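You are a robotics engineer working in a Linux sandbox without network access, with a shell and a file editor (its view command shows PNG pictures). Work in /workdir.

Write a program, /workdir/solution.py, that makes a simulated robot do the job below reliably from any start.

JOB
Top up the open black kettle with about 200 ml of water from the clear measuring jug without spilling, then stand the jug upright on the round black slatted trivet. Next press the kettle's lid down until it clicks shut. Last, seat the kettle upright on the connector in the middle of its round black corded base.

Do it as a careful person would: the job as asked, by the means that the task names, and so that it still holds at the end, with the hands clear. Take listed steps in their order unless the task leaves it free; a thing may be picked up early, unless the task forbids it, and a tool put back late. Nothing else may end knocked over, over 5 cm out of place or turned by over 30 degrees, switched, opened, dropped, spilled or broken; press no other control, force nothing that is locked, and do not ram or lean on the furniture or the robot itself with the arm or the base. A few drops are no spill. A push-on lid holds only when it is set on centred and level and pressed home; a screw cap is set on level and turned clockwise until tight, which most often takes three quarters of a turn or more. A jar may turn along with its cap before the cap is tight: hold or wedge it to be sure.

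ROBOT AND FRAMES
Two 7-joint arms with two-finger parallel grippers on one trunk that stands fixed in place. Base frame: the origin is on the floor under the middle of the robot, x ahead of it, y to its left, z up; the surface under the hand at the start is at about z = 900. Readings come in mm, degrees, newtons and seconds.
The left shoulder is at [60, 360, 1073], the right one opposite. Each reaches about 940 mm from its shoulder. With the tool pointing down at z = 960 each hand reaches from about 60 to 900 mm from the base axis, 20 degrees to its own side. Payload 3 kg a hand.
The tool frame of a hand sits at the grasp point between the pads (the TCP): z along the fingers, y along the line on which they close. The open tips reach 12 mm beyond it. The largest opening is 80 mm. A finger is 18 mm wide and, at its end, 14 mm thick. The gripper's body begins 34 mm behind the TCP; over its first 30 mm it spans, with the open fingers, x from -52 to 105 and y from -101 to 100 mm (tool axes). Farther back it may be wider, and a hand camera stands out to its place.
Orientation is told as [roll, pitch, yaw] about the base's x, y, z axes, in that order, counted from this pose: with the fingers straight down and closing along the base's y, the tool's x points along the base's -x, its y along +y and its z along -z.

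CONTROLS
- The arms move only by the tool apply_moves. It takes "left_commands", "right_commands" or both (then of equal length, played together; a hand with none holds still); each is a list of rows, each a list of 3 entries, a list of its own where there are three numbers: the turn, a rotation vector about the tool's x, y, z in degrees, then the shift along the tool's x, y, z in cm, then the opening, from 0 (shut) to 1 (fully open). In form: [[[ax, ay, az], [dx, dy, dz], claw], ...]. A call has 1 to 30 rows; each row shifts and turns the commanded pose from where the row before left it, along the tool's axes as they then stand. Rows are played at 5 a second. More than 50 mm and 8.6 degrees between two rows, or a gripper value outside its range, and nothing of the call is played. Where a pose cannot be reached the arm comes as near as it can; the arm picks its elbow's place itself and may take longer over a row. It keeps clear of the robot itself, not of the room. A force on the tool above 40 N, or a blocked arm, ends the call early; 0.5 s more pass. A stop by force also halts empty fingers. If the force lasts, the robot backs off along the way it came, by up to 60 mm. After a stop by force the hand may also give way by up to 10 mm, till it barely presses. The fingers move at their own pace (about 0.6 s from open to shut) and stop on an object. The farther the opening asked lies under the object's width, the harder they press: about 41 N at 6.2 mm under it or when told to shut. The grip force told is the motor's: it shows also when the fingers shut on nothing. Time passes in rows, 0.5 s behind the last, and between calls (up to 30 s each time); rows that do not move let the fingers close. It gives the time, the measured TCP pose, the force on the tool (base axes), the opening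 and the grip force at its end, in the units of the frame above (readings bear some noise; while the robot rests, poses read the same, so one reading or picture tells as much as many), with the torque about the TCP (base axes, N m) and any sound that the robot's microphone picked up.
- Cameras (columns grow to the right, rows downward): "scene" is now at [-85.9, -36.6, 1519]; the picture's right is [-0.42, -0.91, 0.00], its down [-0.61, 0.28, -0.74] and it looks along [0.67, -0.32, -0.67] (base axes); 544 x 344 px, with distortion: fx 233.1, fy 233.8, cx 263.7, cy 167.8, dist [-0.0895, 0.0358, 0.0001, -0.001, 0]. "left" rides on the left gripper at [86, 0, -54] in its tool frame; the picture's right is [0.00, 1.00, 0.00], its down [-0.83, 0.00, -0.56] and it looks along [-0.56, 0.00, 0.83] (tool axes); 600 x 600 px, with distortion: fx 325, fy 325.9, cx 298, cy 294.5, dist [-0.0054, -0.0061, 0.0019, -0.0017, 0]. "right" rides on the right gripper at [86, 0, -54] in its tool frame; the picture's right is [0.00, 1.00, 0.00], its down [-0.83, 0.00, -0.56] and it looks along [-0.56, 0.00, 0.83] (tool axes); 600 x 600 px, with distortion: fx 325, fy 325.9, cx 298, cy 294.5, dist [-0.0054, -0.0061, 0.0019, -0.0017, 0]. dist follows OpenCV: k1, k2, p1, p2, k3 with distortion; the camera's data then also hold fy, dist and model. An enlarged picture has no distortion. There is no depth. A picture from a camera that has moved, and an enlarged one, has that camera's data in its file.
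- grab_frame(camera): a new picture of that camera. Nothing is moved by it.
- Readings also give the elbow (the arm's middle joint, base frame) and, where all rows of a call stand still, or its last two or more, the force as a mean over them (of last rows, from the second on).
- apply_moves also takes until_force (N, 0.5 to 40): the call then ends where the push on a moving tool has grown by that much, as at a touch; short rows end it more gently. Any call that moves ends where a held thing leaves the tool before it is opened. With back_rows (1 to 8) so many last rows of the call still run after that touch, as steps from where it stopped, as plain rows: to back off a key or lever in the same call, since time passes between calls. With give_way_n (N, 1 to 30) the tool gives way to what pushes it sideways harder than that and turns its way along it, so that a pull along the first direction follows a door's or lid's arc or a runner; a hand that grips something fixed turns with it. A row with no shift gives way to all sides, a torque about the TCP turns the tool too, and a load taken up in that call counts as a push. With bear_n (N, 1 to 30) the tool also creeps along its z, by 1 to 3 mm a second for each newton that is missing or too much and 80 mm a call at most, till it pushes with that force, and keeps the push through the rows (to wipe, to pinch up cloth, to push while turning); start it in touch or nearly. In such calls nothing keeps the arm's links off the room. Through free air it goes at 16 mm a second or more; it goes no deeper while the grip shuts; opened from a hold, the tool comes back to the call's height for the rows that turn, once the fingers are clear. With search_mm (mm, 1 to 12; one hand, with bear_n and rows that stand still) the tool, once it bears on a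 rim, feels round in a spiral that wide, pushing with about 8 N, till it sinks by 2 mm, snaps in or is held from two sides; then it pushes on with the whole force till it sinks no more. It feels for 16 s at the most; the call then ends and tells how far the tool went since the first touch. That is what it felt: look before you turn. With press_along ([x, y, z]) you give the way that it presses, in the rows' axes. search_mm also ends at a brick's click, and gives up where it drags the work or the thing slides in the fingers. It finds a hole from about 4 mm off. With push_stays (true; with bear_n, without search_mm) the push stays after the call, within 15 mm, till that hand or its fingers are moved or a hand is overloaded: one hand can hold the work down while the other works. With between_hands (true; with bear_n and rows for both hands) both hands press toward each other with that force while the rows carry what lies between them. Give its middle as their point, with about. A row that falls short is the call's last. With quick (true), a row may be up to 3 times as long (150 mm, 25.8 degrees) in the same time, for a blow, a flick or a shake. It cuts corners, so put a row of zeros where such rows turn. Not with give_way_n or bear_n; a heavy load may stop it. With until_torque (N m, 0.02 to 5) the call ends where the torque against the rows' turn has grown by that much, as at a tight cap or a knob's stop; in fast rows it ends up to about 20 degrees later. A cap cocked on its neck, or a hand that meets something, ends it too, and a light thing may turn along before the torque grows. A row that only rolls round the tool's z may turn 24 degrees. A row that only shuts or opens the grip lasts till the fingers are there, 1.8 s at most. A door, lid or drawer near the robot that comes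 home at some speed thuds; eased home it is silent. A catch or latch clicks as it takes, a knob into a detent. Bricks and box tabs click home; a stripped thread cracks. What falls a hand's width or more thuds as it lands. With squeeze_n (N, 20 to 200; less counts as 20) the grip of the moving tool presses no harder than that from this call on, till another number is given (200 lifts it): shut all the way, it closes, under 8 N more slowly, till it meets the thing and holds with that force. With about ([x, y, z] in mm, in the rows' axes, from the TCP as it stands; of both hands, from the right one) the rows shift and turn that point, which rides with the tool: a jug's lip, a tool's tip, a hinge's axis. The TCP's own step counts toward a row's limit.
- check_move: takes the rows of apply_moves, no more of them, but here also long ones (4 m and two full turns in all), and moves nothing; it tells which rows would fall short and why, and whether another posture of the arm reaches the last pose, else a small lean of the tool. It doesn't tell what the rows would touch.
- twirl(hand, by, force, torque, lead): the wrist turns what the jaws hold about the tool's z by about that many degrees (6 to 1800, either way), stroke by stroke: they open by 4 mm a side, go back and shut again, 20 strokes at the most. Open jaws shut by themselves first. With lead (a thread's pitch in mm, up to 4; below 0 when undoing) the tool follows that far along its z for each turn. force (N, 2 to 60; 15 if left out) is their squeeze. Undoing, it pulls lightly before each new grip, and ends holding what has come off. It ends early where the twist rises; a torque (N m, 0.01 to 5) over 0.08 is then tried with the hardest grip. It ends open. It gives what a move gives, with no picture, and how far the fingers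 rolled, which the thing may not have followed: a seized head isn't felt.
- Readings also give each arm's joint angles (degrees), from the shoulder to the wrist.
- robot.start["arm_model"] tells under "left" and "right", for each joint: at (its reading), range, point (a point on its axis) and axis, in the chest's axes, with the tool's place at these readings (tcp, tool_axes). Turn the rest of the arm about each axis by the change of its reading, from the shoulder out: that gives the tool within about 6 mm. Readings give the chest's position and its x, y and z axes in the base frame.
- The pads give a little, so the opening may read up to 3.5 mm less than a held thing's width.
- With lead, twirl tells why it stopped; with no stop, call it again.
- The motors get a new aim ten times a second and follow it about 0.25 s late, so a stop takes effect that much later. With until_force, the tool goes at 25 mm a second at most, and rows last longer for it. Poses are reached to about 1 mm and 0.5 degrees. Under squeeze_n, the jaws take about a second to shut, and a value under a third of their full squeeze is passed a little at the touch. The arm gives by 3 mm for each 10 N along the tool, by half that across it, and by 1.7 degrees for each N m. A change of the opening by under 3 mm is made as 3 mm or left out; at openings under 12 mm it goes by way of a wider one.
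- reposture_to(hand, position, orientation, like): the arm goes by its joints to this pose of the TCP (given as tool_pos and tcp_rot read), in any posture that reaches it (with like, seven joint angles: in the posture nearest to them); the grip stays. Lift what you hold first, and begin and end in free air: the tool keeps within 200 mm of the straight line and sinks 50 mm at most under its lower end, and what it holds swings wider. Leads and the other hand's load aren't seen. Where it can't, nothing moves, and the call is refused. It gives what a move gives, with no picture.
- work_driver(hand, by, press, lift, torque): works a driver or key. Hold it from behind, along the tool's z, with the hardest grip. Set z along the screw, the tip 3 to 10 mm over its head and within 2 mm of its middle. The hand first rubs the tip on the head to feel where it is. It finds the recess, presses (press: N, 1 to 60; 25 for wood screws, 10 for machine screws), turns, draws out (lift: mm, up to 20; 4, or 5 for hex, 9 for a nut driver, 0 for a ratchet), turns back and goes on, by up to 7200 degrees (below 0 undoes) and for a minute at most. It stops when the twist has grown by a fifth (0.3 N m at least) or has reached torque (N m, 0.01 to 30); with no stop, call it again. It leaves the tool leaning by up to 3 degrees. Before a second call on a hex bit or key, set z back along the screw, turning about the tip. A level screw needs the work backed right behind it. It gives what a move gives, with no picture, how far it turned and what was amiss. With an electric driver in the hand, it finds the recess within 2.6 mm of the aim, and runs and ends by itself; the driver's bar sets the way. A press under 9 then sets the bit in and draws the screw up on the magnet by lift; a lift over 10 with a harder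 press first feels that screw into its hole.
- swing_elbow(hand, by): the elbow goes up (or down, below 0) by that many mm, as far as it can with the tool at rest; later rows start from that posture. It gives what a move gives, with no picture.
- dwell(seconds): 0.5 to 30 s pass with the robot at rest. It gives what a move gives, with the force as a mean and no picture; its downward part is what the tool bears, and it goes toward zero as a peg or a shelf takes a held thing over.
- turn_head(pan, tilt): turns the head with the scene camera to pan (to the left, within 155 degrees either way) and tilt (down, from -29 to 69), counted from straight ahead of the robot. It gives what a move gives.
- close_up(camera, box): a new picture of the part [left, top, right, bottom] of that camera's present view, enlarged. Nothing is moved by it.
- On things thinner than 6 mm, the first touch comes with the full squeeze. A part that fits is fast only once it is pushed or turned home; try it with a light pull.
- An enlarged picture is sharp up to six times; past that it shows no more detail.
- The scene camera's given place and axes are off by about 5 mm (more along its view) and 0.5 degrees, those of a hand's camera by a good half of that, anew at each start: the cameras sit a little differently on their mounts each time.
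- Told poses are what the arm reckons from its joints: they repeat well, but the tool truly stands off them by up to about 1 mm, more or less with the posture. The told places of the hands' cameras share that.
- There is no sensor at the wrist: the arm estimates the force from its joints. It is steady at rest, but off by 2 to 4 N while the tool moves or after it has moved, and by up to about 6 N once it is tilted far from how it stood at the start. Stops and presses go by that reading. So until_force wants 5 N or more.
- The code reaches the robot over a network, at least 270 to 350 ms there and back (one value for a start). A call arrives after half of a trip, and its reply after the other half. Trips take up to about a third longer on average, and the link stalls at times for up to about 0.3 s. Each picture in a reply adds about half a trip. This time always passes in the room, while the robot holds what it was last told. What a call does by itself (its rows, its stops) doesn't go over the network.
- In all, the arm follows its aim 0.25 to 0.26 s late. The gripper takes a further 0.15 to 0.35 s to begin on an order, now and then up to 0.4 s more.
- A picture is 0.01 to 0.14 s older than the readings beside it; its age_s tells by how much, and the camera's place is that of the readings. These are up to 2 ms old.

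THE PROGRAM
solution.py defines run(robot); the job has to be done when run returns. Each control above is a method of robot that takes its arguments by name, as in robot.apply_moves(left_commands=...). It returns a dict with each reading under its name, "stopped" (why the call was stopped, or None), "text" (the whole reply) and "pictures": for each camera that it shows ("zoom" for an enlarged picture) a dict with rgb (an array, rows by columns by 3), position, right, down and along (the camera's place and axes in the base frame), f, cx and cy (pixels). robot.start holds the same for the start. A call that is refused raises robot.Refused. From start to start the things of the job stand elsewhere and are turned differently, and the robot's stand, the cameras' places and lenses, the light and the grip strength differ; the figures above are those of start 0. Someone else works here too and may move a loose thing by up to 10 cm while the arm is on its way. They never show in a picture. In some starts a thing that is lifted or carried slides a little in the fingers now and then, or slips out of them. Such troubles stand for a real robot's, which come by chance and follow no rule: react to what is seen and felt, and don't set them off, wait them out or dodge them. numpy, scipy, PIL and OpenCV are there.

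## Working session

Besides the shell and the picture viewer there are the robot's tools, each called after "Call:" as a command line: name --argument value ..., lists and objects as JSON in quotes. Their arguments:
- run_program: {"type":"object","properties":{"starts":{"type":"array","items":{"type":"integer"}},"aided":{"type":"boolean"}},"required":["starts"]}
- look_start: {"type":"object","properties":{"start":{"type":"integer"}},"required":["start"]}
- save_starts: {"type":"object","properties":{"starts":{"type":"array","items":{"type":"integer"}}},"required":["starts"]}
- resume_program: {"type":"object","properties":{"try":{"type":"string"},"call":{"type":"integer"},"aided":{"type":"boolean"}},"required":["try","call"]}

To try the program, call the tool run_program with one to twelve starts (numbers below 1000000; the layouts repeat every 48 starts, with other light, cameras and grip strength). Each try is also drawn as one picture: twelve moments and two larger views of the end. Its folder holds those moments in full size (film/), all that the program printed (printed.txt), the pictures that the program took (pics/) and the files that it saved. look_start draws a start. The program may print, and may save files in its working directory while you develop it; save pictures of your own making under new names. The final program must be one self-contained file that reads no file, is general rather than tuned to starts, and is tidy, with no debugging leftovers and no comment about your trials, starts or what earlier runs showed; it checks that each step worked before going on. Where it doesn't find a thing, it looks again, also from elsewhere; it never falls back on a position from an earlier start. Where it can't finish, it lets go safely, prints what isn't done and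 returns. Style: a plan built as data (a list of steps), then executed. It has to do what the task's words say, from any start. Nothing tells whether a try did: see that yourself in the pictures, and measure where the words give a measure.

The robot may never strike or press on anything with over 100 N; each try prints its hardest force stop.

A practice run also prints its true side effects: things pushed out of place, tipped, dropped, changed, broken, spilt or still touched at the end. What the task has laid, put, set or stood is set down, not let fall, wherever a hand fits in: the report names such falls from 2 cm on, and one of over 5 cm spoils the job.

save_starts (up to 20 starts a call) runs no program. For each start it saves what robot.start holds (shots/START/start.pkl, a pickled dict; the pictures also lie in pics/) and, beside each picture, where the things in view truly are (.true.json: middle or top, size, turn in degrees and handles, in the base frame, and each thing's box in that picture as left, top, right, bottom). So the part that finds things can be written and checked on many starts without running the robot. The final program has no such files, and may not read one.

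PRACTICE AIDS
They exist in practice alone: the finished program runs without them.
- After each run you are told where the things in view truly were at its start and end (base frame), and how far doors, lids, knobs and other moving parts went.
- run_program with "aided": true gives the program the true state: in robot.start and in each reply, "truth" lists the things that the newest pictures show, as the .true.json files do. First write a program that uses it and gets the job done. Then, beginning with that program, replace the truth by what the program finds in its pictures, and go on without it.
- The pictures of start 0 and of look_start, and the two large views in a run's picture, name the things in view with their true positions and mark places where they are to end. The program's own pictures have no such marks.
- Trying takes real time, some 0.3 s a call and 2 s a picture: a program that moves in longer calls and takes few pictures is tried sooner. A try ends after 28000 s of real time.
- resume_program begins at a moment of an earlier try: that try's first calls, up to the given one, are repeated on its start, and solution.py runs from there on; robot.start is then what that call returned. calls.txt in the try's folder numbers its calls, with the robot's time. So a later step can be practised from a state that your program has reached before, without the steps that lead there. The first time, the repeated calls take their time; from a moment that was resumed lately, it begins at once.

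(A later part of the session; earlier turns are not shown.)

```bash
cd /workdir && cat src/c_things.py
```

```text
# ---------------------------------------------------------------- the things and the ways to handle them

JUG_LIP = np.array([-71.0, 0.0, 145.0])
# The water that stays in the jug (second row) at a tilt (first row).
STAYS_IN_JUG = np.array([[44, 48, 52, 56, 60, 64, 68, 72, 76, 80, 84],
                         [539, 474, 403, 333, 268, 209, 157, 110, 69, 35, 10]])
KETTLE_RIM = 196.0
# How high in the trivet and the base a load comes to rest.
SEATS = {"trivet": 18.0, "base": 16.5}
# Upright cylinders (x, y, top, radius) round each thing, in its own frame.
POSTS = {
    "jug": [[0, 0, 145, 62], [-55, 0, 145, 20], [85, 0, 137, 20]],
    "kettle": [[0, 0, 200, 74], [-62, 0, 198, 20], [112, 0, 190, 28], [56, -97, 30, 18]],
    "open lid": [[58, -42, 296, 16], [58, 0, 316, 24], [58, 42, 296, 16]],
    "trivet": [[0, 0, 18, 90]],
    "base": [[0, 0, 24, 90]],
}
# Balls (x, y, z, radius) round what is carried, in its own frame.
BALLS = {"jug": np.array([[0, 0, 45, 62], [0, 0, 105, 68], [95, 0, 45, 22]], float),
         "kettle": np.array([[0, 0, 50, 76], [0, 0, 145, 76], [120, 0, 60, 25], [56, -97, 22, 20],
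                             [60, 0, 292, 24], [58, -38, 268, 20], [58, 38, 268, 20]], float)}
# How far a thing shifts along and turns about its own axes in the fingers: commonly, and when it slips.
PLAY = {"jug": [2, 0, 2, 0, 3, 0], "kettle": [2.5, 1.5, 0, 2, 3, 2]}
SLIP = {"jug": [7, 0, 7, 0, 5, 0], "kettle": [4, 1, 0, 3.5, 4, 5]}
KETTLE_FOOT = 77.0
# How far the kettle's foot is drawn out from its seat, how high it is and how the kettle is tilted, as it is hooked in.
DIPPED, DRAWN, LEVELLED = (-18, 17, -10), (13, 1.5, -10), (11, 2, 0)
REACH_IN = 60.0
HOVER = 40.0


# Blocks round what stands in the kitchen, and its free worktop, from the hob's near left corner.
KITCHEN = {
    "wall": [(498, -2000, 0), (900, 2000, 2000)],
    "hood": [(38, -900, 720), (498, 5, 2000)],
    "tap": [(20, 915, 0), (270, 1030, 350)],
    "pot": [(120, -340, 0), (440, 5, 140)],
    "bottles": [(440, 0, 0), (498, 130, 270)],
    "mug": [(390, 175, 0), (480, 262, 100)],
    "bowl": [(295, 310, 0), (460, 460, 85)],
    "carton": [(395, 440, 0), (470, 505, 210)],
    "utensils": [(-290, -360, 0), (60, -195, 35)],
}
WORKTOP = np.array([(-276, -190), (498, 738)])
# Until the hob is found: the counter with all that may stand on it, and wherever the hood may hang.
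UNKNOWN_KITCHEN = [[(150, -2000, 0), (2000, 2000, 1220)], [(520, -2000, 1620), (2000, -330, 3000)]]
MAST = np.array([(-220, -110, 0), (-10, 110, 1650)])


def room_posts(things, lid_open):
    lid = {"kettle": POSTS["open lid"]} if lid_open else {}
    return {name: balls_in(t, np.array(POSTS[name] + lid.get(name, []), float)) for name, t in things.items()}


def room_blocks(hob):
    return np.array([MAST, *(UNKNOWN_KITCHEN if hob is None else np.array(list(KITCHEN.values())) + hob)])


def pinch_grip(x, z, pitch, turned):
    """The tool across a handle, leaning away from the body, with its camera over the body or turned outward."""
    return pose([x, 0, z], about(1, pitch) @ TOOL_DOWN @ about(2, 180 * turned))


def side_grip(x, z, angle):
    """The tool level, one finger under a handle's top bar and one over it, with the camera outward."""
    along, outward = -heading(angle), heading(angle - 90 * np.sign(angle))
    return pose([x, 0, z], np.column_stack([outward, np.cross(along, outward), along]))


def swivelled(grip, angle):
    """A pinch grip after the thing has sagged between the pads."""
    return pose(grip[:3, 3], about(1, angle) @ grip[:3, :3])


POURING_GRIPS = [pinch_grip(77, 129, pitch, False) for pitch in (35, 15)]
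CARRYING_GRIPS = [side_grip(81, 179, angle) for angle in (-55, 55, -66, 66)]
SLIDING_GRIPS = {
    "jug": [pinch_grip(*place, turned) for place in ((78, 129, 0), (77, 129, 35), (82, 132, -15)) for turned in (False, True)],
    "kettle": CARRYING_GRIPS[:2] + [pinch_grip(*place, True) for place in ((115, 168, 45), (110, 173, 25), (95, 179, 0))],
}
LID_GRIP = pose([0, 0, 0], TOOL_DOWN)
# Where each thing is easy to work with: least x, y, yaw, and the room that it needs behind the counter's edge.
HANDY = {"jug": (380, -280, 15, 110), "kettle": (400, 50, 105, 120)}


def backed(place, grip, distance):
    """The place at which the tool has drawn back along its fingers."""
    return moved(place, -distance * (pose_at(place) @ grip)[:3, 2])


def pouring_place(kettle, yaw, tilt):
    """The tilted jug with its lip over the kettle's mouth, as low as its wall allows and away from the lid."""
    aside = kettle[:3, :3] @ [-21 * abs(math.sin(math.radians(yaw - place_of(kettle)[3]))), 0, 0]
    out = np.interp(tilt, [0, 35, 48], [70, 35, 19])
    over = np.interp(tilt, [0, 35, 48, 60, 72], [165, 85, 52, 36, 26])
    lip = kettle[:3, 3] + aside + out * heading(yaw) + (KETTLE_RIM + over) * UP
    return np.r_[lip - pose_at([0, 0, 0, yaw, tilt])[:3, :3] @ JUG_LIP, yaw, tilt]


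def footed_place(spot, yaw, out, height, tilt):
    """The kettle over a spot, tilted about the part of its foot that is under the handle."""
    foot = spot + (KETTLE_FOOT + out) * heading(yaw) + height * UP
    return np.r_[foot - KETTLE_FOOT * pose_at([0, 0, 0, yaw, tilt])[:3, 0], yaw, tilt]


def nearby_turns(start, goal):
    """The goal yaw, reached from the start yaw one way round or the other."""
    short = wrap(goal - start)
    return [start + short] + ([start + short - 360 * np.sign(short)] if abs(short) > 90 else [])


def ways_to_kettle(kettle, place):
    spout = place_of(kettle)[3] + 180
    for offset in range(-90, 91, 15):
        for yaw in nearby_turns(place[3], spout + offset):
            ready = pouring_place(kettle, yaw, 20)
            for z in (ready[2], COUNTER + 280, COUNTER + 350):
                yield [np.r_[place[:2], z, place[3:]], np.r_[ready[:2], z, ready[3:]], ready]


def ways_over(spot, place):
    """Ways up, across and down to a spot, where the jug may face anywhere."""
    for turn in range(-180, 181, 20):
        for z in (max(place[2], spot[2]), COUNTER + 200, COUNTER + 350):
            yield [np.r_[place[:2], z, place[3:]], np.r_[spot[:2], z, place[3] + turn, 0], np.r_[spot, place[3] + turn, 0]]


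def ways_across(spot, place):
    """Low ways to a spot, where the kettle may face anywhere."""
    for turn in range(-240, 241, 12):
        goal = np.r_[spot, place[3] + turn, 0]
        for way, turned in ((0.5, 0.5), (0.3, 0.8), (0.7, 0.3)):
            yield [place + (goal - place) * [way, way, 1, turned, 1], goal]


def handy_place(name, hob):
    x, y, yaw, margin = HANDY[name]
    return np.array([max(x, hob[0] + WORKTOP[0, 0] + margin), y, COUNTER, yaw, 0])


def awkwardness(name, hob, places):
    off = places - handy_place(name, hob)
    turn = np.maximum(abs(wrap(off[..., 3])) - {"jug": 50, "kettle": 12}[name], 0)
    return np.maximum(np.linalg.norm(off[..., :2], axis=-1) - 40, 0) / 12 + turn / 4


def ways_to_handy(name, hob, place):
    handy = handy_place(name, hob)
    spots = [handy[:2] + by for by in ((0, 0), (0, 70), (0, -70), (60, 0))] + [(handy[:2] + place[:2]) / 2, place[:2]]
    for spot in spots:
        for turn in range(-240, 241, 20):
            yield [np.r_[spot, place[2], place[3] + turn, 0]]


def leg(ways, grip, held=None, touching=(), loaded=True, price=lambda places: 0):
    bulk = balls_in(np.linalg.inv(grip), BALLS[held]) if held else NO_BALLS
    return Leg(ways, grip, touching, held, bulk if loaded else NO_BALLS, bulk, price)


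def taking_legs(name, grip, lift):
    return [leg(lambda p: [[backed(p, grip, -REACH_IN)]], grip, touching=[name]),
            leg(lambda p: [[moved(p, lift * UP)]], grip, name, loaded=False)]


def leaving_leg(name, grip, drop):
    leaving = leg(lambda p: [[moved(p, -drop * UP), backed(moved(p, -drop * UP), grip, REACH_IN)]], grip, name, loaded=False)
    return leaving._replace(bulk=np.vstack([leaving.bulk, leaving.bulk + [0, 0, REACH_IN, 0]]))


def sliding_legs(name, grip, ways, price=lambda places: 0):
    return [leg(ways, grip, name, price=price), leaving_leg(name, grip, 0)]


def placing_legs(name, spot, grip, under=()):
    ways = ways_over if name == "jug" else ways_across
    return [leg(lambda p: ways(spot + HOVER * UP, p), grip, name, under), leaving_leg(name, grip, HOVER)]


def seat_on(things, name):
    return things[name][:3, 3] + SEATS[name] * UP


def trivet_legs(things, grip):
    return placing_legs("jug", seat_on(things, "trivet"), grip, ["trivet"])


def seating_legs(things, grip):
    seat = seat_on(things, "base")
    over, leaving = placing_legs("kettle", seat, grip, ["base"])
    hooking = leg(lambda p: [[footed_place(seat, p[3], *stage) for stage in (DIPPED, DRAWN, LEVELLED)] + [p]], grip,
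                  "kettle", loaded=False)
    return [over, hooking, leaving]


def gauging_legs(things, grip):
    """Back over the bare counter where the jug stood, and on to the trivet."""
    return placing_legs("jug", things["jug"][:3, 3], swivelled(grip, 4))[:1] + trivet_legs(things, swivelled(grip, 7))


def pouring_legs(things, grip, sags=(4,)):
    """To the kettle, tipping for each further sag that there may be, and on."""
    kettle = things["kettle"]
    return [leg(lambda p: ways_to_kettle(kettle, p), grip, "jug"),
            *[leg(lambda p: [[pouring_place(kettle, p[3], tilt) for tilt in (35, 48, 60, 79, 48, 20)]], swivelled(grip, sag),
                  "jug", loaded=False) for sag in sags],
            *gauging_legs(things, swivelled(grip, 4))]


def lid_frame(angle):
    return pose([63, 0, 198], about(1, angle))


def opening_legs(kettle):
    """Down to a shut lid's knob, round the hinge with the tool leaning back as it goes, and away."""
    arc = [np.r_[(kettle @ lid_frame(angle) @ [-75, 0, 22, 1])[:3], place_of(kettle)[3], -0.8 * angle]
           for angle in np.linspace(0, 90, 10)]
    return [leg(lambda p, way=way: [way], LID_GRIP, touching=["kettle"])
            for way in (arc[:1], arc[1:], [backed(arc[-1], LID_GRIP, REACH_IN)])]


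def shutting_legs(kettle):
    """Down behind the open lid, forward over the mouth to swing it down, down on its knob, and up."""
    def through(*points):
        return leg(lambda p: [[np.r_[point, p[3:]] for point in carry(kettle, np.array(points, float))]], LID_GRIP,
                   touching=["kettle"])

    return [through((105, 0, 306)), through((60, 0, 306), (25, 0, 300), (-12, 0, 275)),
            through((-12, 0, 226)), through((-12, 0, 310))]
```

```bash
cd /workdir && cat src/d_vision.py
```

```text
# ---------------------------------------------------------------- seeing
# Each thing is found by laying the edges of its shape on the edges in the pictures.

def ring(radius, z, count=40):
    return heading(np.linspace(0, 360, count, endpoint=False)) * np.reshape(radius, (-1, 1)) + z * UP


def spouted_ring(radius, z, spout, count=72):
    off_spout = np.linspace(-180, 180, count, endpoint=False)
    return ring(radius + spout * np.exp(-(off_spout / 17.2) ** 2), z, count)


def turned(profile):
    return np.vstack([ring(radius, z) for radius, z in profile])


def box(low, high):
    return np.array([[x, y, z] for x in (low[0], high[0]) for y in (low[1], high[1]) for z in (low[2], high[2])], float)


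def tube(points, radius):
    ball = np.vstack([ring(radius * math.cos(a), radius * math.sin(a), 12) for a in np.linspace(-1.3, 1.3, 7)])
    return [np.vstack([ball + a, ball + b]) for a, b in zip(points, points[1:])]


def jug_bore(z):
    return 47.5 + 0.069 * z


def jug_scale():
    """Points on the jug's red scale: its lines, and the figures beside the long ones."""
    marks = [(120.2, 70), (107, 102), (93.5, 79), (79.3, 102), (64.8, 79), (49.7, 102)]
    return np.vstack([heading(-np.arange(first, 111.5, 2.0)) * (jug_bore(z) + 2.2) + z * UP for z, first in marks])


def kettle_solids(lid_angle):
    handle = [(62, 179), (100, 179), (120, 163), (125, 120), (126, 65), (113, 46), (80, 36)]
    lid = [turned([(52, -8), (59, 0), (36, 5)]).clip([-42.5, -60, -60], 60) + [-62, 0, 0],
           turned([(12.3, 18), (12.3, 21.5), (8, 26)]) + [-75, 0, 0]]
    return ([turned([(76.5, 0), (78.8, 5), (69.6, 100), (57.5, 196)]),
             np.vstack([spouted_ring(57.5, 196, 18.5)[32:41], [-62, 0, 157]]),
             carry(pose_at([0, 0, 0, -60, 0]), box((97, -12, 20), (125.5, 12, 24)))]
            + tube(np.insert(handle, 1, 0, axis=1), 11.4) + [carry(lid_frame(lid_angle), part) for part in lid])


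def both_fingers(parts, width):
    return [(np.array(part, float) + [0, width / 2, 0]) * [1, side, 1] for part in parts for side in (1, -1)]


def hand_solids(width):
    fingers = [box((-10, -1, -10), (10, 16, 12.5)),
               np.vstack([box((-11, 5, -14), (10, 18, -6)), box((-13, 4, -40), (13, 30, -24))])]
    return both_fingers(fingers, width) + [box((-34, -60, -60), (24, 60, -34))]


# The borders on a finger, in the tool frame with the pad's face at y = 0.
FINGER_BORDERS = [[(8.0, 2.0, 10.4), (8.1, 13.0, 10.6)], [(8.4, 9.6, 9.5), (8.5, 9.6, -4.0)],
                  [(8.6, 14.5, 9.0), (8.9, 14.4, -4.5)], [(6.4, 8.8, -4.9), (-8.6, 8.6, -5.1)],
                  [(-9.4, 7.5, -4.9), (-9.0, 1.5, -5.0)], [(8.5, 16.6, -6.1), (10.6, 24.2, -21.0)],
                  [(-10.0, 9.0, -6.2), (-10.6, 16.9, -20.5)], [(9.4, 12.2, -22.9), (-7.6, 11.7, -23.2)]]
# A shape has dark solids, seen by their outline; thin lines, dark or light; or borders of any contrast.
# It may bear red marks.
SHAPES = {
    "jug": {"lines": [np.vstack([spouted_ring(58.75, 144.5, 12)] * 2)[:73]], "marks": [jug_scale()]},
    "open kettle": {"solids": kettle_solids(82)},
    "shut kettle": {"solids": kettle_solids(0)},
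    "trivet": {"solids": [turned([(88, 11), (90, 14.5), (88, 18)])]},
    "base": {"solids": [turned([(90, 1.2), (90, 23.3)])]},
    "hob": {"solids": [box((0, -580, 2), (470, 0, 4))]},
}
# How far a standing thing may be from a first guess, along and about its own axes. The base may lie on its cord.
LEEWAY = {"jug": [20, 20, 0, 0, 0, 3], "kettle": [20, 20, 0, 0, 0, 20], "raised kettle": [20, 20, 3, 2, 2, 20],
          "trivet": [20, 20, 0, 0, 0, 0], "base": [20, 20, 4, 3, 3, 0], "hob": [20, 20, 0, 0, 0, 0]}


def shape_in(t, shape):
    return {kind: [carry(t, part) for part in parts] for kind, parts in shape.items()}


class View:
    """A picture, the camera's true pose, and a mask of the parts that are not to be trusted."""

    def __init__(self, picture, mount=np.eye(4)):
        axes = np.column_stack([picture["right"], picture["down"], picture["along"]])
        self.told = pose(picture["position"], Rotation.from_matrix(axes).as_matrix())
        self.pose = self.told @ mount
        self.focal = np.array([picture["f"], picture.get("fy", picture["f"])])
        self.centre = np.array([picture["cx"], picture["cy"]])
        self.lens = picture.get("dist", np.zeros(5))
        self.rgb = cv2.GaussianBlur(picture["rgb"].astype(np.float32), (0, 0), 0.6)
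        self.light = self.rgb.max(2)
        self.red = cv2.GaussianBlur(np.log((self.rgb[..., 0] + 15) / (self.rgb[..., 1] + 15)), (0, 0), 1)
        self.clear = np.ones(self.light.shape, np.uint8)

    def project(self, points):
        p = (points - self.pose[:3, 3]) @ self.pose[:3, :3]
        xy = (p[..., :2] / np.maximum(p[..., 2:], 5)).clip(-1.6, 1.6)
        x, y, r2 = xy[..., :1], xy[..., 1:], (xy ** 2).sum(-1, keepdims=True)
        k1, k2, p1, p2 = self.lens[:4]
        bent = xy * (1 + k1 * r2 + k2 * r2 ** 2 + 2 * p1 * y + 2 * p2 * x) + r2 * [p2, p1]
        return self.centre + self.focal * bent

    def draw(self, mask, points, value):
        if ((points - self.pose[:3, 3]) @ self.pose[:3, 2]).max() > 20:
            cv2.fillConvexPoly(mask, cv2.convexHull(np.round(self.project(points)).astype(np.int32)), value)

    def hide(self, solids):
        for points in solids:
            self.draw(self.clear, points, 0)

    def past(self, shape, t):
        """This view without the part that a thing covers."""
        view = copy.copy(self)
        view.clear = self.clear.copy()
        view.hide(shape_in(t, shape).get("solids", []))
        return view

    def hide_balls(self, balls):
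        self.hide([tube([ball[:3]] * 2, 1.08 * ball[3])[0] for ball in balls
                   if (ball[:3] - self.pose[:3, 3]) @ self.pose[:3, 2] > ball[3] / 2])

    def sample(self, image, pixels):
        flat = pixels.reshape(-1, pixels.shape[-2], 2).astype(np.float32)
        values = np.vstack([cv2.remap(image, part, None, cv2.INTER_LINEAR)
                            for part in np.array_split(flat, len(flat) // 30000 + 1)])
        return values.reshape(pixels.shape[:-1] + image.shape[2:])

    def sees(self, pixels, normals):
        return (self.sample(self.clear, pixels + 3 * normals) > 0) & (self.sample(self.clear, pixels - 3 * normals) > 0)


def spread_along(points, pixels, spacing):
    """Points at an even spacing along a line as it is pictured, and its normals there."""
    steps = np.diff(pixels, axis=0)
    ends = np.r_[0, np.cumsum(np.linalg.norm(steps, axis=1) + 1e-9)]
    at = np.arange(spacing / 2, ends[-1], spacing)
    i = np.searchsorted(ends, at) - 1
    share = ((at - ends[i]) / (ends[i + 1] - ends[i]))[:, None]
    return points[i] + share * (points[i + 1] - points[i]), unit(steps[i])[:, ::-1] * [1, -1]


def edges(shape, t, view, spacing=4.0):
    """Points of a shape that show as edges in a view, in its own frame, and their outward normals in the picture."""
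    found = [spread_along(line, view.project(carry(t, line)), spacing)
             for kind in ("lines", "borders") for line in shape.get(kind, [])]
    covered = np.zeros(view.light.shape, np.uint8)
    for solid in shape.get("solids", []):
        view.draw(covered, carry(t, solid), 1)
    for solid in shape.get("solids", []):
        pixels = view.project(carry(t, solid))
        hull = cv2.convexHull(pixels.astype(np.float32), returnPoints=False)[:, 0]
        hull = np.r_[hull, hull[0]]
        points, normals = spread_along(solid[hull], pixels[hull], spacing * max(1, pixels_per_mm(view, carry(t, solid)) / 1.5))
        if len(points):
            outside = view.sample(covered, view.project(carry(t, points)) + 3 * normals) == 0
            found.append((points[outside], normals[outside]))
    return tuple(np.vstack(part) for part in zip((np.zeros((0, 3)), np.zeros((0, 2))), *found))


def contrast(shape, view, pixels, normals, gap):
    """How much the picture looks like the shape's kind of edge at these pixels, from 0 to 1, and in grey levels."""
    inner, outer = (view.sample(view.light, pixels + side * gap * normals) for side in (-1, 1))
    change = abs(outer - inner) if "borders" in shape else outer - inner
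    if "lines" in shape:
        line = sum(view.sample(view.light, pixels + side * gap * normals) for side in (-0.3, 0, 0.3)) / 3
        change = np.maximum(np.minimum(inner, outer) - line, 0.6 * (line - np.maximum(inner, outer)))
    return np.maximum(change, 0) / (np.maximum(inner, outer) + 25), change


def pixels_per_mm(view, points):
    return view.focal[0] / np.median(np.linalg.norm(points - view.pose[:3, 3], axis=-1))


def matches(shape, t, view, reach):
    """Edge points of the shape, their normals, the nearest edges found in the picture, and how clear these are."""
    points, normals = edges(shape, t, view)
    pixels = view.project(carry(t, points))
    seen = view.sees(pixels, normals) if len(points) else np.zeros(0, bool)
    points, normals, pixels = points[seen], normals[seen], pixels[seen]
    if not len(points):
        return points, normals, pixels, np.zeros(0)
    offsets = np.arange(-reach, reach + 0.1, 0.25)
    probes = pixels[:, None] + offsets[:, None] * normals[:, None]
    gap = max(2.2, 2.6 * pixels_per_mm(view, carry(t, points))) if "lines" in shape else 1.2
    strength, change = contrast(shape, view, probes, normals[:, None], gap)
    peak = np.zeros(change.shape, bool)
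    peak[:, 1:-1] = (change[:, 1:-1] >= change[:, :-2]) & (change[:, 1:-1] > change[:, 2:])
    worth = peak * np.minimum(strength, 0.35) * (1 - 0.5 * (offsets / reach) ** 2)
    best, row = worth.argmax(1), np.arange(len(points))
    return points, normals, probes[row, best], np.clip(peak[row, best] * strength[row, best] / 0.12 - 0.3, 0, 1)


def nudged(t, change):
    return t @ pose(change[..., :3], Rotation.from_rotvec(change[..., 3:], degrees=True).as_matrix())


def refine(shape, guess, views, leeway, reaches=(9, 7, 5, 4, 3, 3)):
    """The pose that lays the shape's edges best on the pictures, the share of them that fit, and their count.

    leeway says how far the pose may be from the guess, along and about the thing's own axes.
    """
    change, leeway = np.zeros(6), np.maximum(leeway, 1e-4)
    for reach in reaches:
        pairs = [(view, *matches(shape, nudged(guess, change), view, reach)) for view in views]
        clearness = np.concatenate([pair[4] for pair in pairs])

        def misses(c):
            return np.concatenate([((view.project(carry(nudged(guess, c), points)) - found) * normals).sum(1)
                                   for view, points, normals, found, _ in pairs])

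        for _ in range(3):
            miss = misses(change)
            slope = np.column_stack([(misses(change + 0.05 * e) - miss) / 0.05 for e in np.eye(6)])
            weight = 0.3 * clearness / (1 + (miss / (0.25 * reach)) ** 2)
            change -= np.linalg.solve(slope.T * weight @ slope + np.diag(leeway ** -2.0),
                                      slope.T * weight @ miss + change / leeway ** 2)
    fitting = (clearness > 0.3) & (abs(misses(change)) < 2)
    return nudged(guess, change), fitting.sum() / max(len(fitting), 1), len(fitting)


def likeness(shape, t, nearby, views):
    """A rough score for each of many poses near t."""
    score, total = np.zeros(len(nearby)), 10
    for view in views:
        points, normals = edges(shape, t, view, 8)
        if len(points):
            scale = pixels_per_mm(view, carry(t, points))
            pixels = view.project(carry(nearby, points))
            if "lines" in shape:
                gap = max(2.4, 2.6 * scale)
                strength = np.max([contrast(shape, view, pixels + side * gap * normals, normals, gap)[0]
                                   for side in (-0.6, 0, 0.6)], 0).clip(0, 0.25)
            else:
                strength = contrast(shape, view, pixels, normals, np.clip(6 * scale, 4, 12))[0].clip(0, 0.6)
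            seen = view.sees(pixels, normals)
            score, total = score + (strength * seen).sum(1), total + (0.25 + 0.75 * seen).sum(1)
    return score / total


def marks_on(shape, poses, views):
    """How well a shape's marks, if it has any, show in some poses: from 0 to 1."""
    score = np.zeros(np.shape(poses)[:-2])
    for view, points in itertools.product(views, shape.get("marks", [])):
        under, on, over = (view.sample(view.red, view.project(carry(poses, points + z * UP))) for z in (-6.5, 0, 6.5))
        score += ((on - np.maximum(under, over)) / 0.06).clip(0, 1).mean(-1) / len(views)
    return score


def search(shape, leeway, views, low, high, z):
    """Fits (pose, share, count) of an upright shape between two corners of the counter, the likeliest first."""
    step = 5 if "lines" in shape else 10
    near = pose(grid(*[np.arange(-40, 40, step) + step / 2] * 2, [0]))
    found, yaws = [], range(0, 360, 20) if leeway[5] >= 20 else [0]
    for x, y, yaw in grid(np.arange(low[0], high[0], 80) + 40, np.arange(low[1], high[1], 80) + 40, yaws):
        t = pose_at([x, y, z, yaw, 0])
        score = likeness(shape, t, near @ t, views)
        found.append((score.max(), near[score.argmax()] @ t))
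    chosen = []
    for _, t in sorted(found, key=lambda f: -f[0]):
        if len(chosen) < 8 and all(math.dist(t[:2, 3], c[:2, 3]) > 25 or abs(turn_between(t, c)[2]) > 25 for c in chosen):
            chosen.append(t)
    fits = [settle(shape, leeway, t, views) for t in chosen]
    return sorted(fits, key=merit, reverse=True)


def merit(fit):
    return fit[1] * fit[2] / (fit[2] + 30)


def settle(shape, leeway, guess, views):
    """The best upright fit close to a guess. A marked shape is otherwise almost round, so it may face anywhere."""
    if "marks" in shape:
        guess = refine(shape, guess, views, leeway)[0]
        facings = nudged(guess, grid([0], [0], [0], [0], [0], range(0, 360, 4)))
        score = [likeness(shape, t, t[None], views)[0] for t in facings] + 0.1 * marks_on(shape, facings, views)
        guess = facings[score.argmax()]
    elif leeway[5]:
        nearby = nudged(guess, grid([-3, 0, 3], [-3, 0, 3], [0], [0], [0], np.arange(-12, 13, 3)))
        guess = nearby[likeness(shape, guess, nearby, views).argmax()]
    offsets = grid([0, -6, 6], [0, -6, 6], [0], [0], [0], [0])[:9 if leeway[2] else 1]
    return max((refine(shape, t, views, leeway) for t in nudged(guess, offsets)), key=merit)


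def likeliest(shape, around, spread, views, count):
    """The likeliest of many poses scattered round a guess."""
    poses = nudged(around, np.random.default_rng(0).normal(size=(count, 6)) * spread)
    return poses[(likeness(shape, around, poses, views) + 0.3 * marks_on(shape, poses, views)).argmax()]


def in_hand(shape, name, taken, grip, tool, views):
    """The pose and share of a held thing's fit. Since it was taken it may have sagged, and seldom slipped."""
    pivot, slip, sag = pose(taken[:3, 3]), np.array(SLIP[name]), np.eye(6)[4]
    shape = shape_in(np.linalg.inv(pivot), shape)
    first, last = (tool @ np.linalg.inv(g) @ pivot for g in (taken, grip))
    tried = [(0.0, last)] + [(0.02, likeliest(shape, t, 14 * sag, views, 400)) for t in (first, last)]
    for angle in (2, -7, -16, -25):
        rough = likeliest(shape, nudged(first, angle * sag), slip, views, 5000)
        tried.append((0.1 if "marks" in shape else 0.03, likeliest(shape, rough, slip / 3, views, 1500)))
    fits = []
    for doubt, guess in tried:
        t, share, _ = refine(shape, guess, views, np.maximum(PLAY[name], [1, 1, 1, 0.4, 0.4, 0.4]), (10, 7, 5, 4, 3))
        change = np.r_[(np.linalg.inv(guess) @ t)[:3, 3], turn_between(guess, t)] * np.sign(PLAY[name])
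        fits.append((share + marks_on(shape, t, views) - doubt, nudged(guess, change) @ np.linalg.inv(pivot), share))
    return max(fits, key=lambda fit: fit[0])[1:]


def open_lid_in(views, kettle):
    """The share of an open lid's outline that shows over the kettle, and the count of its points in view."""
    views = [view.past(SHAPES["shut kettle"], kettle @ pose(3 * UP)) for view in views]
    return refine(SHAPES["open kettle"], kettle, views, [1, 1, 1, 0, 0, 1], (5, 4))[1:]


def stripes_on(t, views):
    """How strongly a dark disc is striped."""
    across = np.arange(-46, 46.1, 2)
    points = carry(t, grid(across, across, [18]))
    stripes = []
    for view in views:
        pixels = view.project(points)
        if view.sample(view.clear, pixels).mean() > 0.9:
            patch = view.sample(view.light, pixels).reshape(len(across), -1)
            stripes.append(abs(patch - cv2.GaussianBlur(patch, (0, 0), 4)).mean() / np.median(view.light))
    return max(stripes, default=0)


def water_edge(jug, view, levels):
    """How well the water's edge shows at each of some levels on the jug's axis."""
    around = heading(np.arange(0, 360, 3))
    depth = levels[:, None] - jug_bore(levels)[:, None] * (around @ jug[2, :3]) / jug[2, 2]
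    pixels = view.project(carry(jug, (jug_bore(depth) + 0.2)[..., None] * around + depth[..., None] * UP))
    normals = unit(pixels - pixels.mean(1, keepdims=True))
    inner, outer = (np.log(view.sample(view.rgb, pixels + side * 1.5 * normals) + 10) for side in (-1, 1))
    darker = outer - inner
    return (darker[..., 0].clip(0, 0.25) + 2 * (darker[..., 0] - darker[..., 2]).clip(-0.05, 0.08)).mean(1)


def water_in(jug, view, least, most):
    """The volume within bounds that suits a view of the jug best, and how clearly it shows."""
    levels = np.arange(4, 100, 0.25)
    volumes = math.pi * (levels - 3.5) * jug_bore((levels + 3.5) / 2) ** 2 / 1000
    score = water_edge(jug, view, levels) * (volumes > least) * (volumes < most)
    return volumes[score.argmax()], score.max()


def true_mount(pictures, width):
    """Where a hand's camera really sits, from where it is told to, judged by the fingers in its pictures."""
    shape = shape_in(np.linalg.inv(CAMERA_MOUNT), {"borders": both_fingers(FINGER_BORDERS, width)})
    views = [View({**picture, "position": np.zeros(3), "right": [1, 0, 0], "down": [0, 1, 0], "along": UP})
             for picture in pictures]
    shifts = grid(*[np.arange(-11, 11.1, 0.8)] * 2, np.arange(-15, 15.1, 1.5))[:, None]
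    points, normals = edges(shape, np.eye(4), views[0], 8)
    score = np.min([contrast(shape, view, view.project(points + shifts), normals, 2.5)[0] for view in views], 0)
    guess = pose(shifts[np.minimum(score, 0.3).sum(1).argmax(), 0])
    return np.linalg.inv(refine(shape, guess, views, [5, 5, 5, 0.3, 0.3, 0.3], (4, 3, 3, 2.5))[0])
```

```bash
cd /workdir && cat src/e_robot.py src/g_steps.py
```

```text
# ---------------------------------------------------------------- the robot

class Body:
    """The robot's moves, each checked for having come about."""

    def __init__(self, robot):
        self.robot, self.reply = robot, robot.start
        self.claw = {"left": 1.0, "right": 1.0}

    def call(self, name, **arguments):
        try:
            reply = getattr(self.robot, name)(**arguments)
        except self.robot.Refused as refusal:
            if name != "dwell":
                self.call("dwell", seconds=0.5)
            raise Trouble(f"{name} was refused: {refusal}")
        if "left_tool_pos" in reply:
            self.reply = reply
        return reply

    def joints(self, hand):
        return np.array(self.reply[hand + "_joint angles"], float)

    def tool(self, hand):
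        turn = Rotation.from_euler("xyz", self.reply[hand + "_tcp_rot"], degrees=True).as_matrix()
        return pose(self.reply[hand + "_tool_pos"], turn @ TOOL_DOWN)

    def width(self, hand):
        return self.reply[hand + "_grip_width"]

    def grips(self, hand):
        return self.claw[hand] == 0 and self.width(hand) > 4

    def play(self, hand, tools, **options):
        """Plays one row for each tool pose. Returns whether a touch that was asked for ended it."""
        chain = np.array([self.tool(hand), *tools])
        rows = [[turn_between(np.eye(4), d).tolist(), (d[:3, 3] / 10).tolist(), self.claw[hand]]
                for d in np.linalg.inv(chain[:-1]) @ chain[1:]]
        for i in range(0, len(rows), 30):
            reply = self.call("apply_moves", **{hand + "_commands": rows[i:i + 30]}, **options)
            if "out of reach" in reply["text"]:
                raise Trouble(f"the {hand} hand fell short")
            if reply["stopped"]:
                if "until_force" in options and "asked" in reply["text"]:
                    return True
                raise Trouble(f"the {hand} hand was stopped: {reply['stopped']}")
        return False

    def follow(self, hand, grip, places, speed=25.0, **options):
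        """Takes the frame that the tool rides on through places, at up to `speed` mm a row."""
        start = self.tool(hand) @ np.linalg.inv(grip)
        points = np.vstack([place_of(start), places])
        points[0, 3] = points[1, 3] + wrap(points[0, 3] - points[1, 3])
        fine = np.vstack([points[:1]] + [np.linspace(a, b, 25)[1:] for a, b in zip(points, points[1:])])
        tools = pose_at(fine) @ grip
        shifts = np.linalg.norm(np.diff(tools[:, :3, 3], axis=0), axis=1)
        turns = np.linalg.norm(np.diff(fine[:, 3:], axis=0), axis=1)
        along = np.r_[0, np.cumsum(np.maximum(shifts, 5.5 * turns) + 1e-9)]
        roll = turn_between(pose_at(points[0]), start)
        count = math.ceil(max(along[-1], 5.5 * np.linalg.norm(roll)) / speed) + 2
        calls = math.ceil(count / 28)
        count = math.ceil(count / calls) + 2
        pace = np.minimum(np.minimum(np.arange(1, count + 1), np.arange(count, 0, -1)), 3)
        for k in range(calls):
            share = (k + np.cumsum(pace) / pace.sum()) / calls
            frames = pose_at(np.column_stack([np.interp(share * along[-1], along, c) for c in fine.T]))
            frames[:, :3, :3] = frames[:, :3, :3] @ Rotation.from_rotvec(np.outer(1 - share, roll), True).as_matrix()
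            if self.play(hand, frames @ grip, **options):
                return True
        return False

    def shift(self, hand, by, speed=15.0, **options):
        count = math.ceil(np.linalg.norm(by) / speed)
        return self.play(hand, [pose(by * (i + 1) / count) @ self.tool(hand) for i in range(count)], **options)

    def set_claw(self, hand, opening):
        self.claw[hand] = opening
        self.play(hand, [self.tool(hand)] * 2)

    def take_posture(self, room, *goals):
        """Goes to the first of some postures that there is a way to. Returns whether it got to one."""
        paths = (room.path(self.joints(room.hand), goal) for goal in goals)
        return any(path and all(self.swing(room.hand, q) for q in path) for path in paths)

    def swing(self, hand, goal):
        """Moves the joints straight to a posture, in stretches short enough to keep to that line."""
        start = self.joints(hand)
        for q in np.linspace(start, goal, math.ceil(abs(goal - start).max() / 45 - 0.02) + 1)[1:]:
            tool = tool_at(hand, q)
            angles = Rotation.from_matrix(tool[:3, :3] @ TOOL_DOWN).as_euler("xyz", degrees=True)
            try:
                reply = self.call("reposture_to", hand=hand, position=tool[:3, 3].tolist(), orientation=angles.tolist(),
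                                  like=q.tolist())
            except Trouble:
                return False
            if reply["stopped"]:
                raise Trouble(f"the {hand} arm was stopped: {reply['stopped']}")
            if math.dist(links(self.joints(hand))[1], links(q)[1]) > 80:
                return False
        return True


# ---------------------------------------------------------------- the steps

WANTED = 200.0
ATTEMPTS = 5


def find_things(job):
    share, count = open_lid_in(job.survey(), job.things["kettle"])
    if share < 0.8 or count < 12:
        job.look_at_lid()


def reach_lid(job, over, turns, legs_for):
    """Brings a hand, pointing down, to a point over the kettle. Returns that hand and its ways on from there."""
    kettle, found = job.things["kettle"], []
    for hand, turn in itertools.product(OTHER, turns):
        room = Room(hand, room_posts(job.things, False), room_blocks(job.hob))
        first = place_of(kettle @ pose_at([*over, turn, 0]))
        starts = job.room(hand).postures(pose_at(first) @ LID_GRIP, count=6)
        found += [Approach("kettle", hand, LID_GRIP, route) for route in routes(room, starts, first, legs_for(kettle))]
    if not found:
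        raise Trouble("the lid is out of reach")
    _, hand, _, route = max(found, key=lambda a: worth(a) - 0.01 * math.dist(a.route.trail[0][0], job.body.joints(a.hand)))
    job.go(hand, route, len(route.ways))
    job.watch(OTHER[hand], "kettle", SLANTING, swept_by(hand, np.vstack(route.trail)))
    job.confirm("kettle", list(OTHER))
    job.hand = hand
    return hand, [part.ways(route.place)[0] for part in legs_for(job.things["kettle"])]


def open_lid(job):
    """The lid should stand open. If it has fallen shut, it is lifted by its knob."""
    if job.lid_open:
        return
    hand, (down, arc, _) = reach_lid(job, (-12, 0, 290), [0], opening_legs)
    job.body.follow(hand, LID_GRIP, down, 10)
    job.body.set_claw(hand, 0.0)
    if job.body.grips(hand):
        job.body.follow(hand, LID_GRIP, arc, 5, until_force=12)
    job.let_go()
    job.look_at_lid()
    if not job.lid_open:
        raise Trouble("the lid does not come up")


def tip_jug(job, tilt):
    """Tips the jug over the kettle, and back. Returns the water that the tilt it got to has left in it."""
    kettle, yaw = job.things["kettle"], place_of(job.load())[3]

    def tip(tilts, speed):
        job.body.follow(job.hand, job.grip, [pouring_place(kettle, yaw, t) for t in tilts], speed)

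    job.check_grip()
    try:
        tip([20, 35, 44], 20)
        for aim in (50, tilt - 3, tilt):
            job.feel_grip()
            tip(np.linspace(place_of(job.load())[4], aim, 4)[1:], 4)
        job.body.call("dwell", seconds=4)
        job.feel_grip()
        return np.interp(place_of(job.load())[4], *STAYS_IN_JUG)
    finally:
        if job.body.grips(job.hand):
            tip([48], 15)
            job.body.call("dwell", seconds=1)
            tip([35, 20], 20)


def pour(job):
    view = job.reach(job.arrange(["jug", "kettle"], job.for_pouring))
    if job.first_fill is None:
        fill, clearness = water_in(job.things["jug"], view, WANTED - 30, 3 * WANTED)
        if clearness < 0.1:
            raise Trouble("the water level is not to be seen")
        job.first_fill = fill
    job.take("jug", HOVER)
    job.check_grip()
    rest = aim = max(job.first_fill - WANTED, 0)
    for _ in range(3):
        job.bring(pouring_legs, "kettle")
        expected = tip_jug(job, np.interp(aim, *STAYS_IN_JUG[::-1, ::-1]))
        job.advance(gauging_legs(job.things, job.grip))
        job.body.call("dwell", seconds=2)
        view = job.feel_grip()
        seen, clearness = water_in(job.load(), view, 0, job.first_fill + 30)
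        left = max(expected, seen) if clearness > 0.2 else expected
        if left < rest + 30:
            print(f"Poured about {job.first_fill - left:.0f} ml.")
            return
        aim = max(expected - (left - rest), 0)
    raise Trouble("too little water has left the jug")


def stand_jug(job):
    if job.held != "jug":
        job.reach(job.arrange(["jug"], job.for_standing))
        job.take("jug", HOVER)
        job.check_grip()
    hand = job.hand
    job.bring(trivet_legs, "trivet")
    job.set_down(seat_on(job.things, "trivet"))
    job.confirm("jug", [hand, OTHER[hand]])
    job.in_use = ["kettle", "base"]


def shut_lid(job):
    body = job.body
    hand, (down, swing, press, up) = reach_lid(job, (105, 0, 370), range(0, 360, 45), shutting_legs)
    body.set_claw(hand, 0.0)
    body.follow(hand, LID_GRIP, down, 15)
    body.follow(hand, LID_GRIP, swing, 6)
    body.call("dwell", seconds=1)
    pressed = body.follow(hand, LID_GRIP, press, 4, until_force=10)
    job.lid_open = not pressed or body.tool(hand)[2, 3] - job.things["kettle"][2, 3] > 243
    body.follow(hand, LID_GRIP, up, 15)
    job.let_go()
    if job.lid_open:
        raise Trouble("the lid did not shut")


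def seat_kettle(job):
    if "base" in job.in_use:
        job.look_at("base")
    job.reach(job.arrange(["kettle"], job.for_seating))
    job.take("kettle", HOVER)
    job.check_grip()
    job.bring(seating_legs, "base")
    dished = job.hook_in(seat_on(job.things, "base"))
    job.set_down(seat_on(job.things, "base"), ())
    job.in_use = ["kettle"]
    off = job.kettle_in_seat()
    job.in_use = []
    if math.hypot(*off[:2]) > (12 if off[2] < 5 else 8):
        raise Trouble("the kettle stands off the middle of its base")
    if off[2] > 5:
        raise (Trouble if dished else Impasse)("the kettle stands on its base, but does not sink onto the connector")


def clear_hands(job):
    job.free_hands()
    for hand in OTHER:
        job.rest(hand)


PLAN = [
    ("find the jug, the kettle, the trivet and the base", find_things),
    ("have the kettle's lid open", open_lid),
    ("pour 200 ml from the jug into the kettle", pour),
    ("stand the jug on the trivet", stand_jug),
    ("press the kettle's lid shut", shut_lid),
    ("seat the kettle on its base", seat_kettle),
    ("take the hands clear", clear_hands),
]


def attempt(job, what, step, times):
    """Tries a step, after each trouble with empty hands and a new look round. Returns whether it worked."""
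    for again in range(times):
        try:
            if again:
                job.free_hands()
                job.survey()
            step(job)
            return True
        except Trouble as trouble:
            print(f"Trouble while trying to {what}: {trouble}.")
            if isinstance(trouble, Impasse):
                break
    return False


def run(robot):
    job = Job(robot)
    for i, (what, step) in enumerate(PLAN):
        if not attempt(job, what, step, ATTEMPTS):
            cleared = attempt(job, "let go safely", clear_hands, 2)
            print("Not done: " + "; ".join(what for what, _ in PLAN[i:len(PLAN) - cleared]) + ".")
            return
    print("Done.")
```

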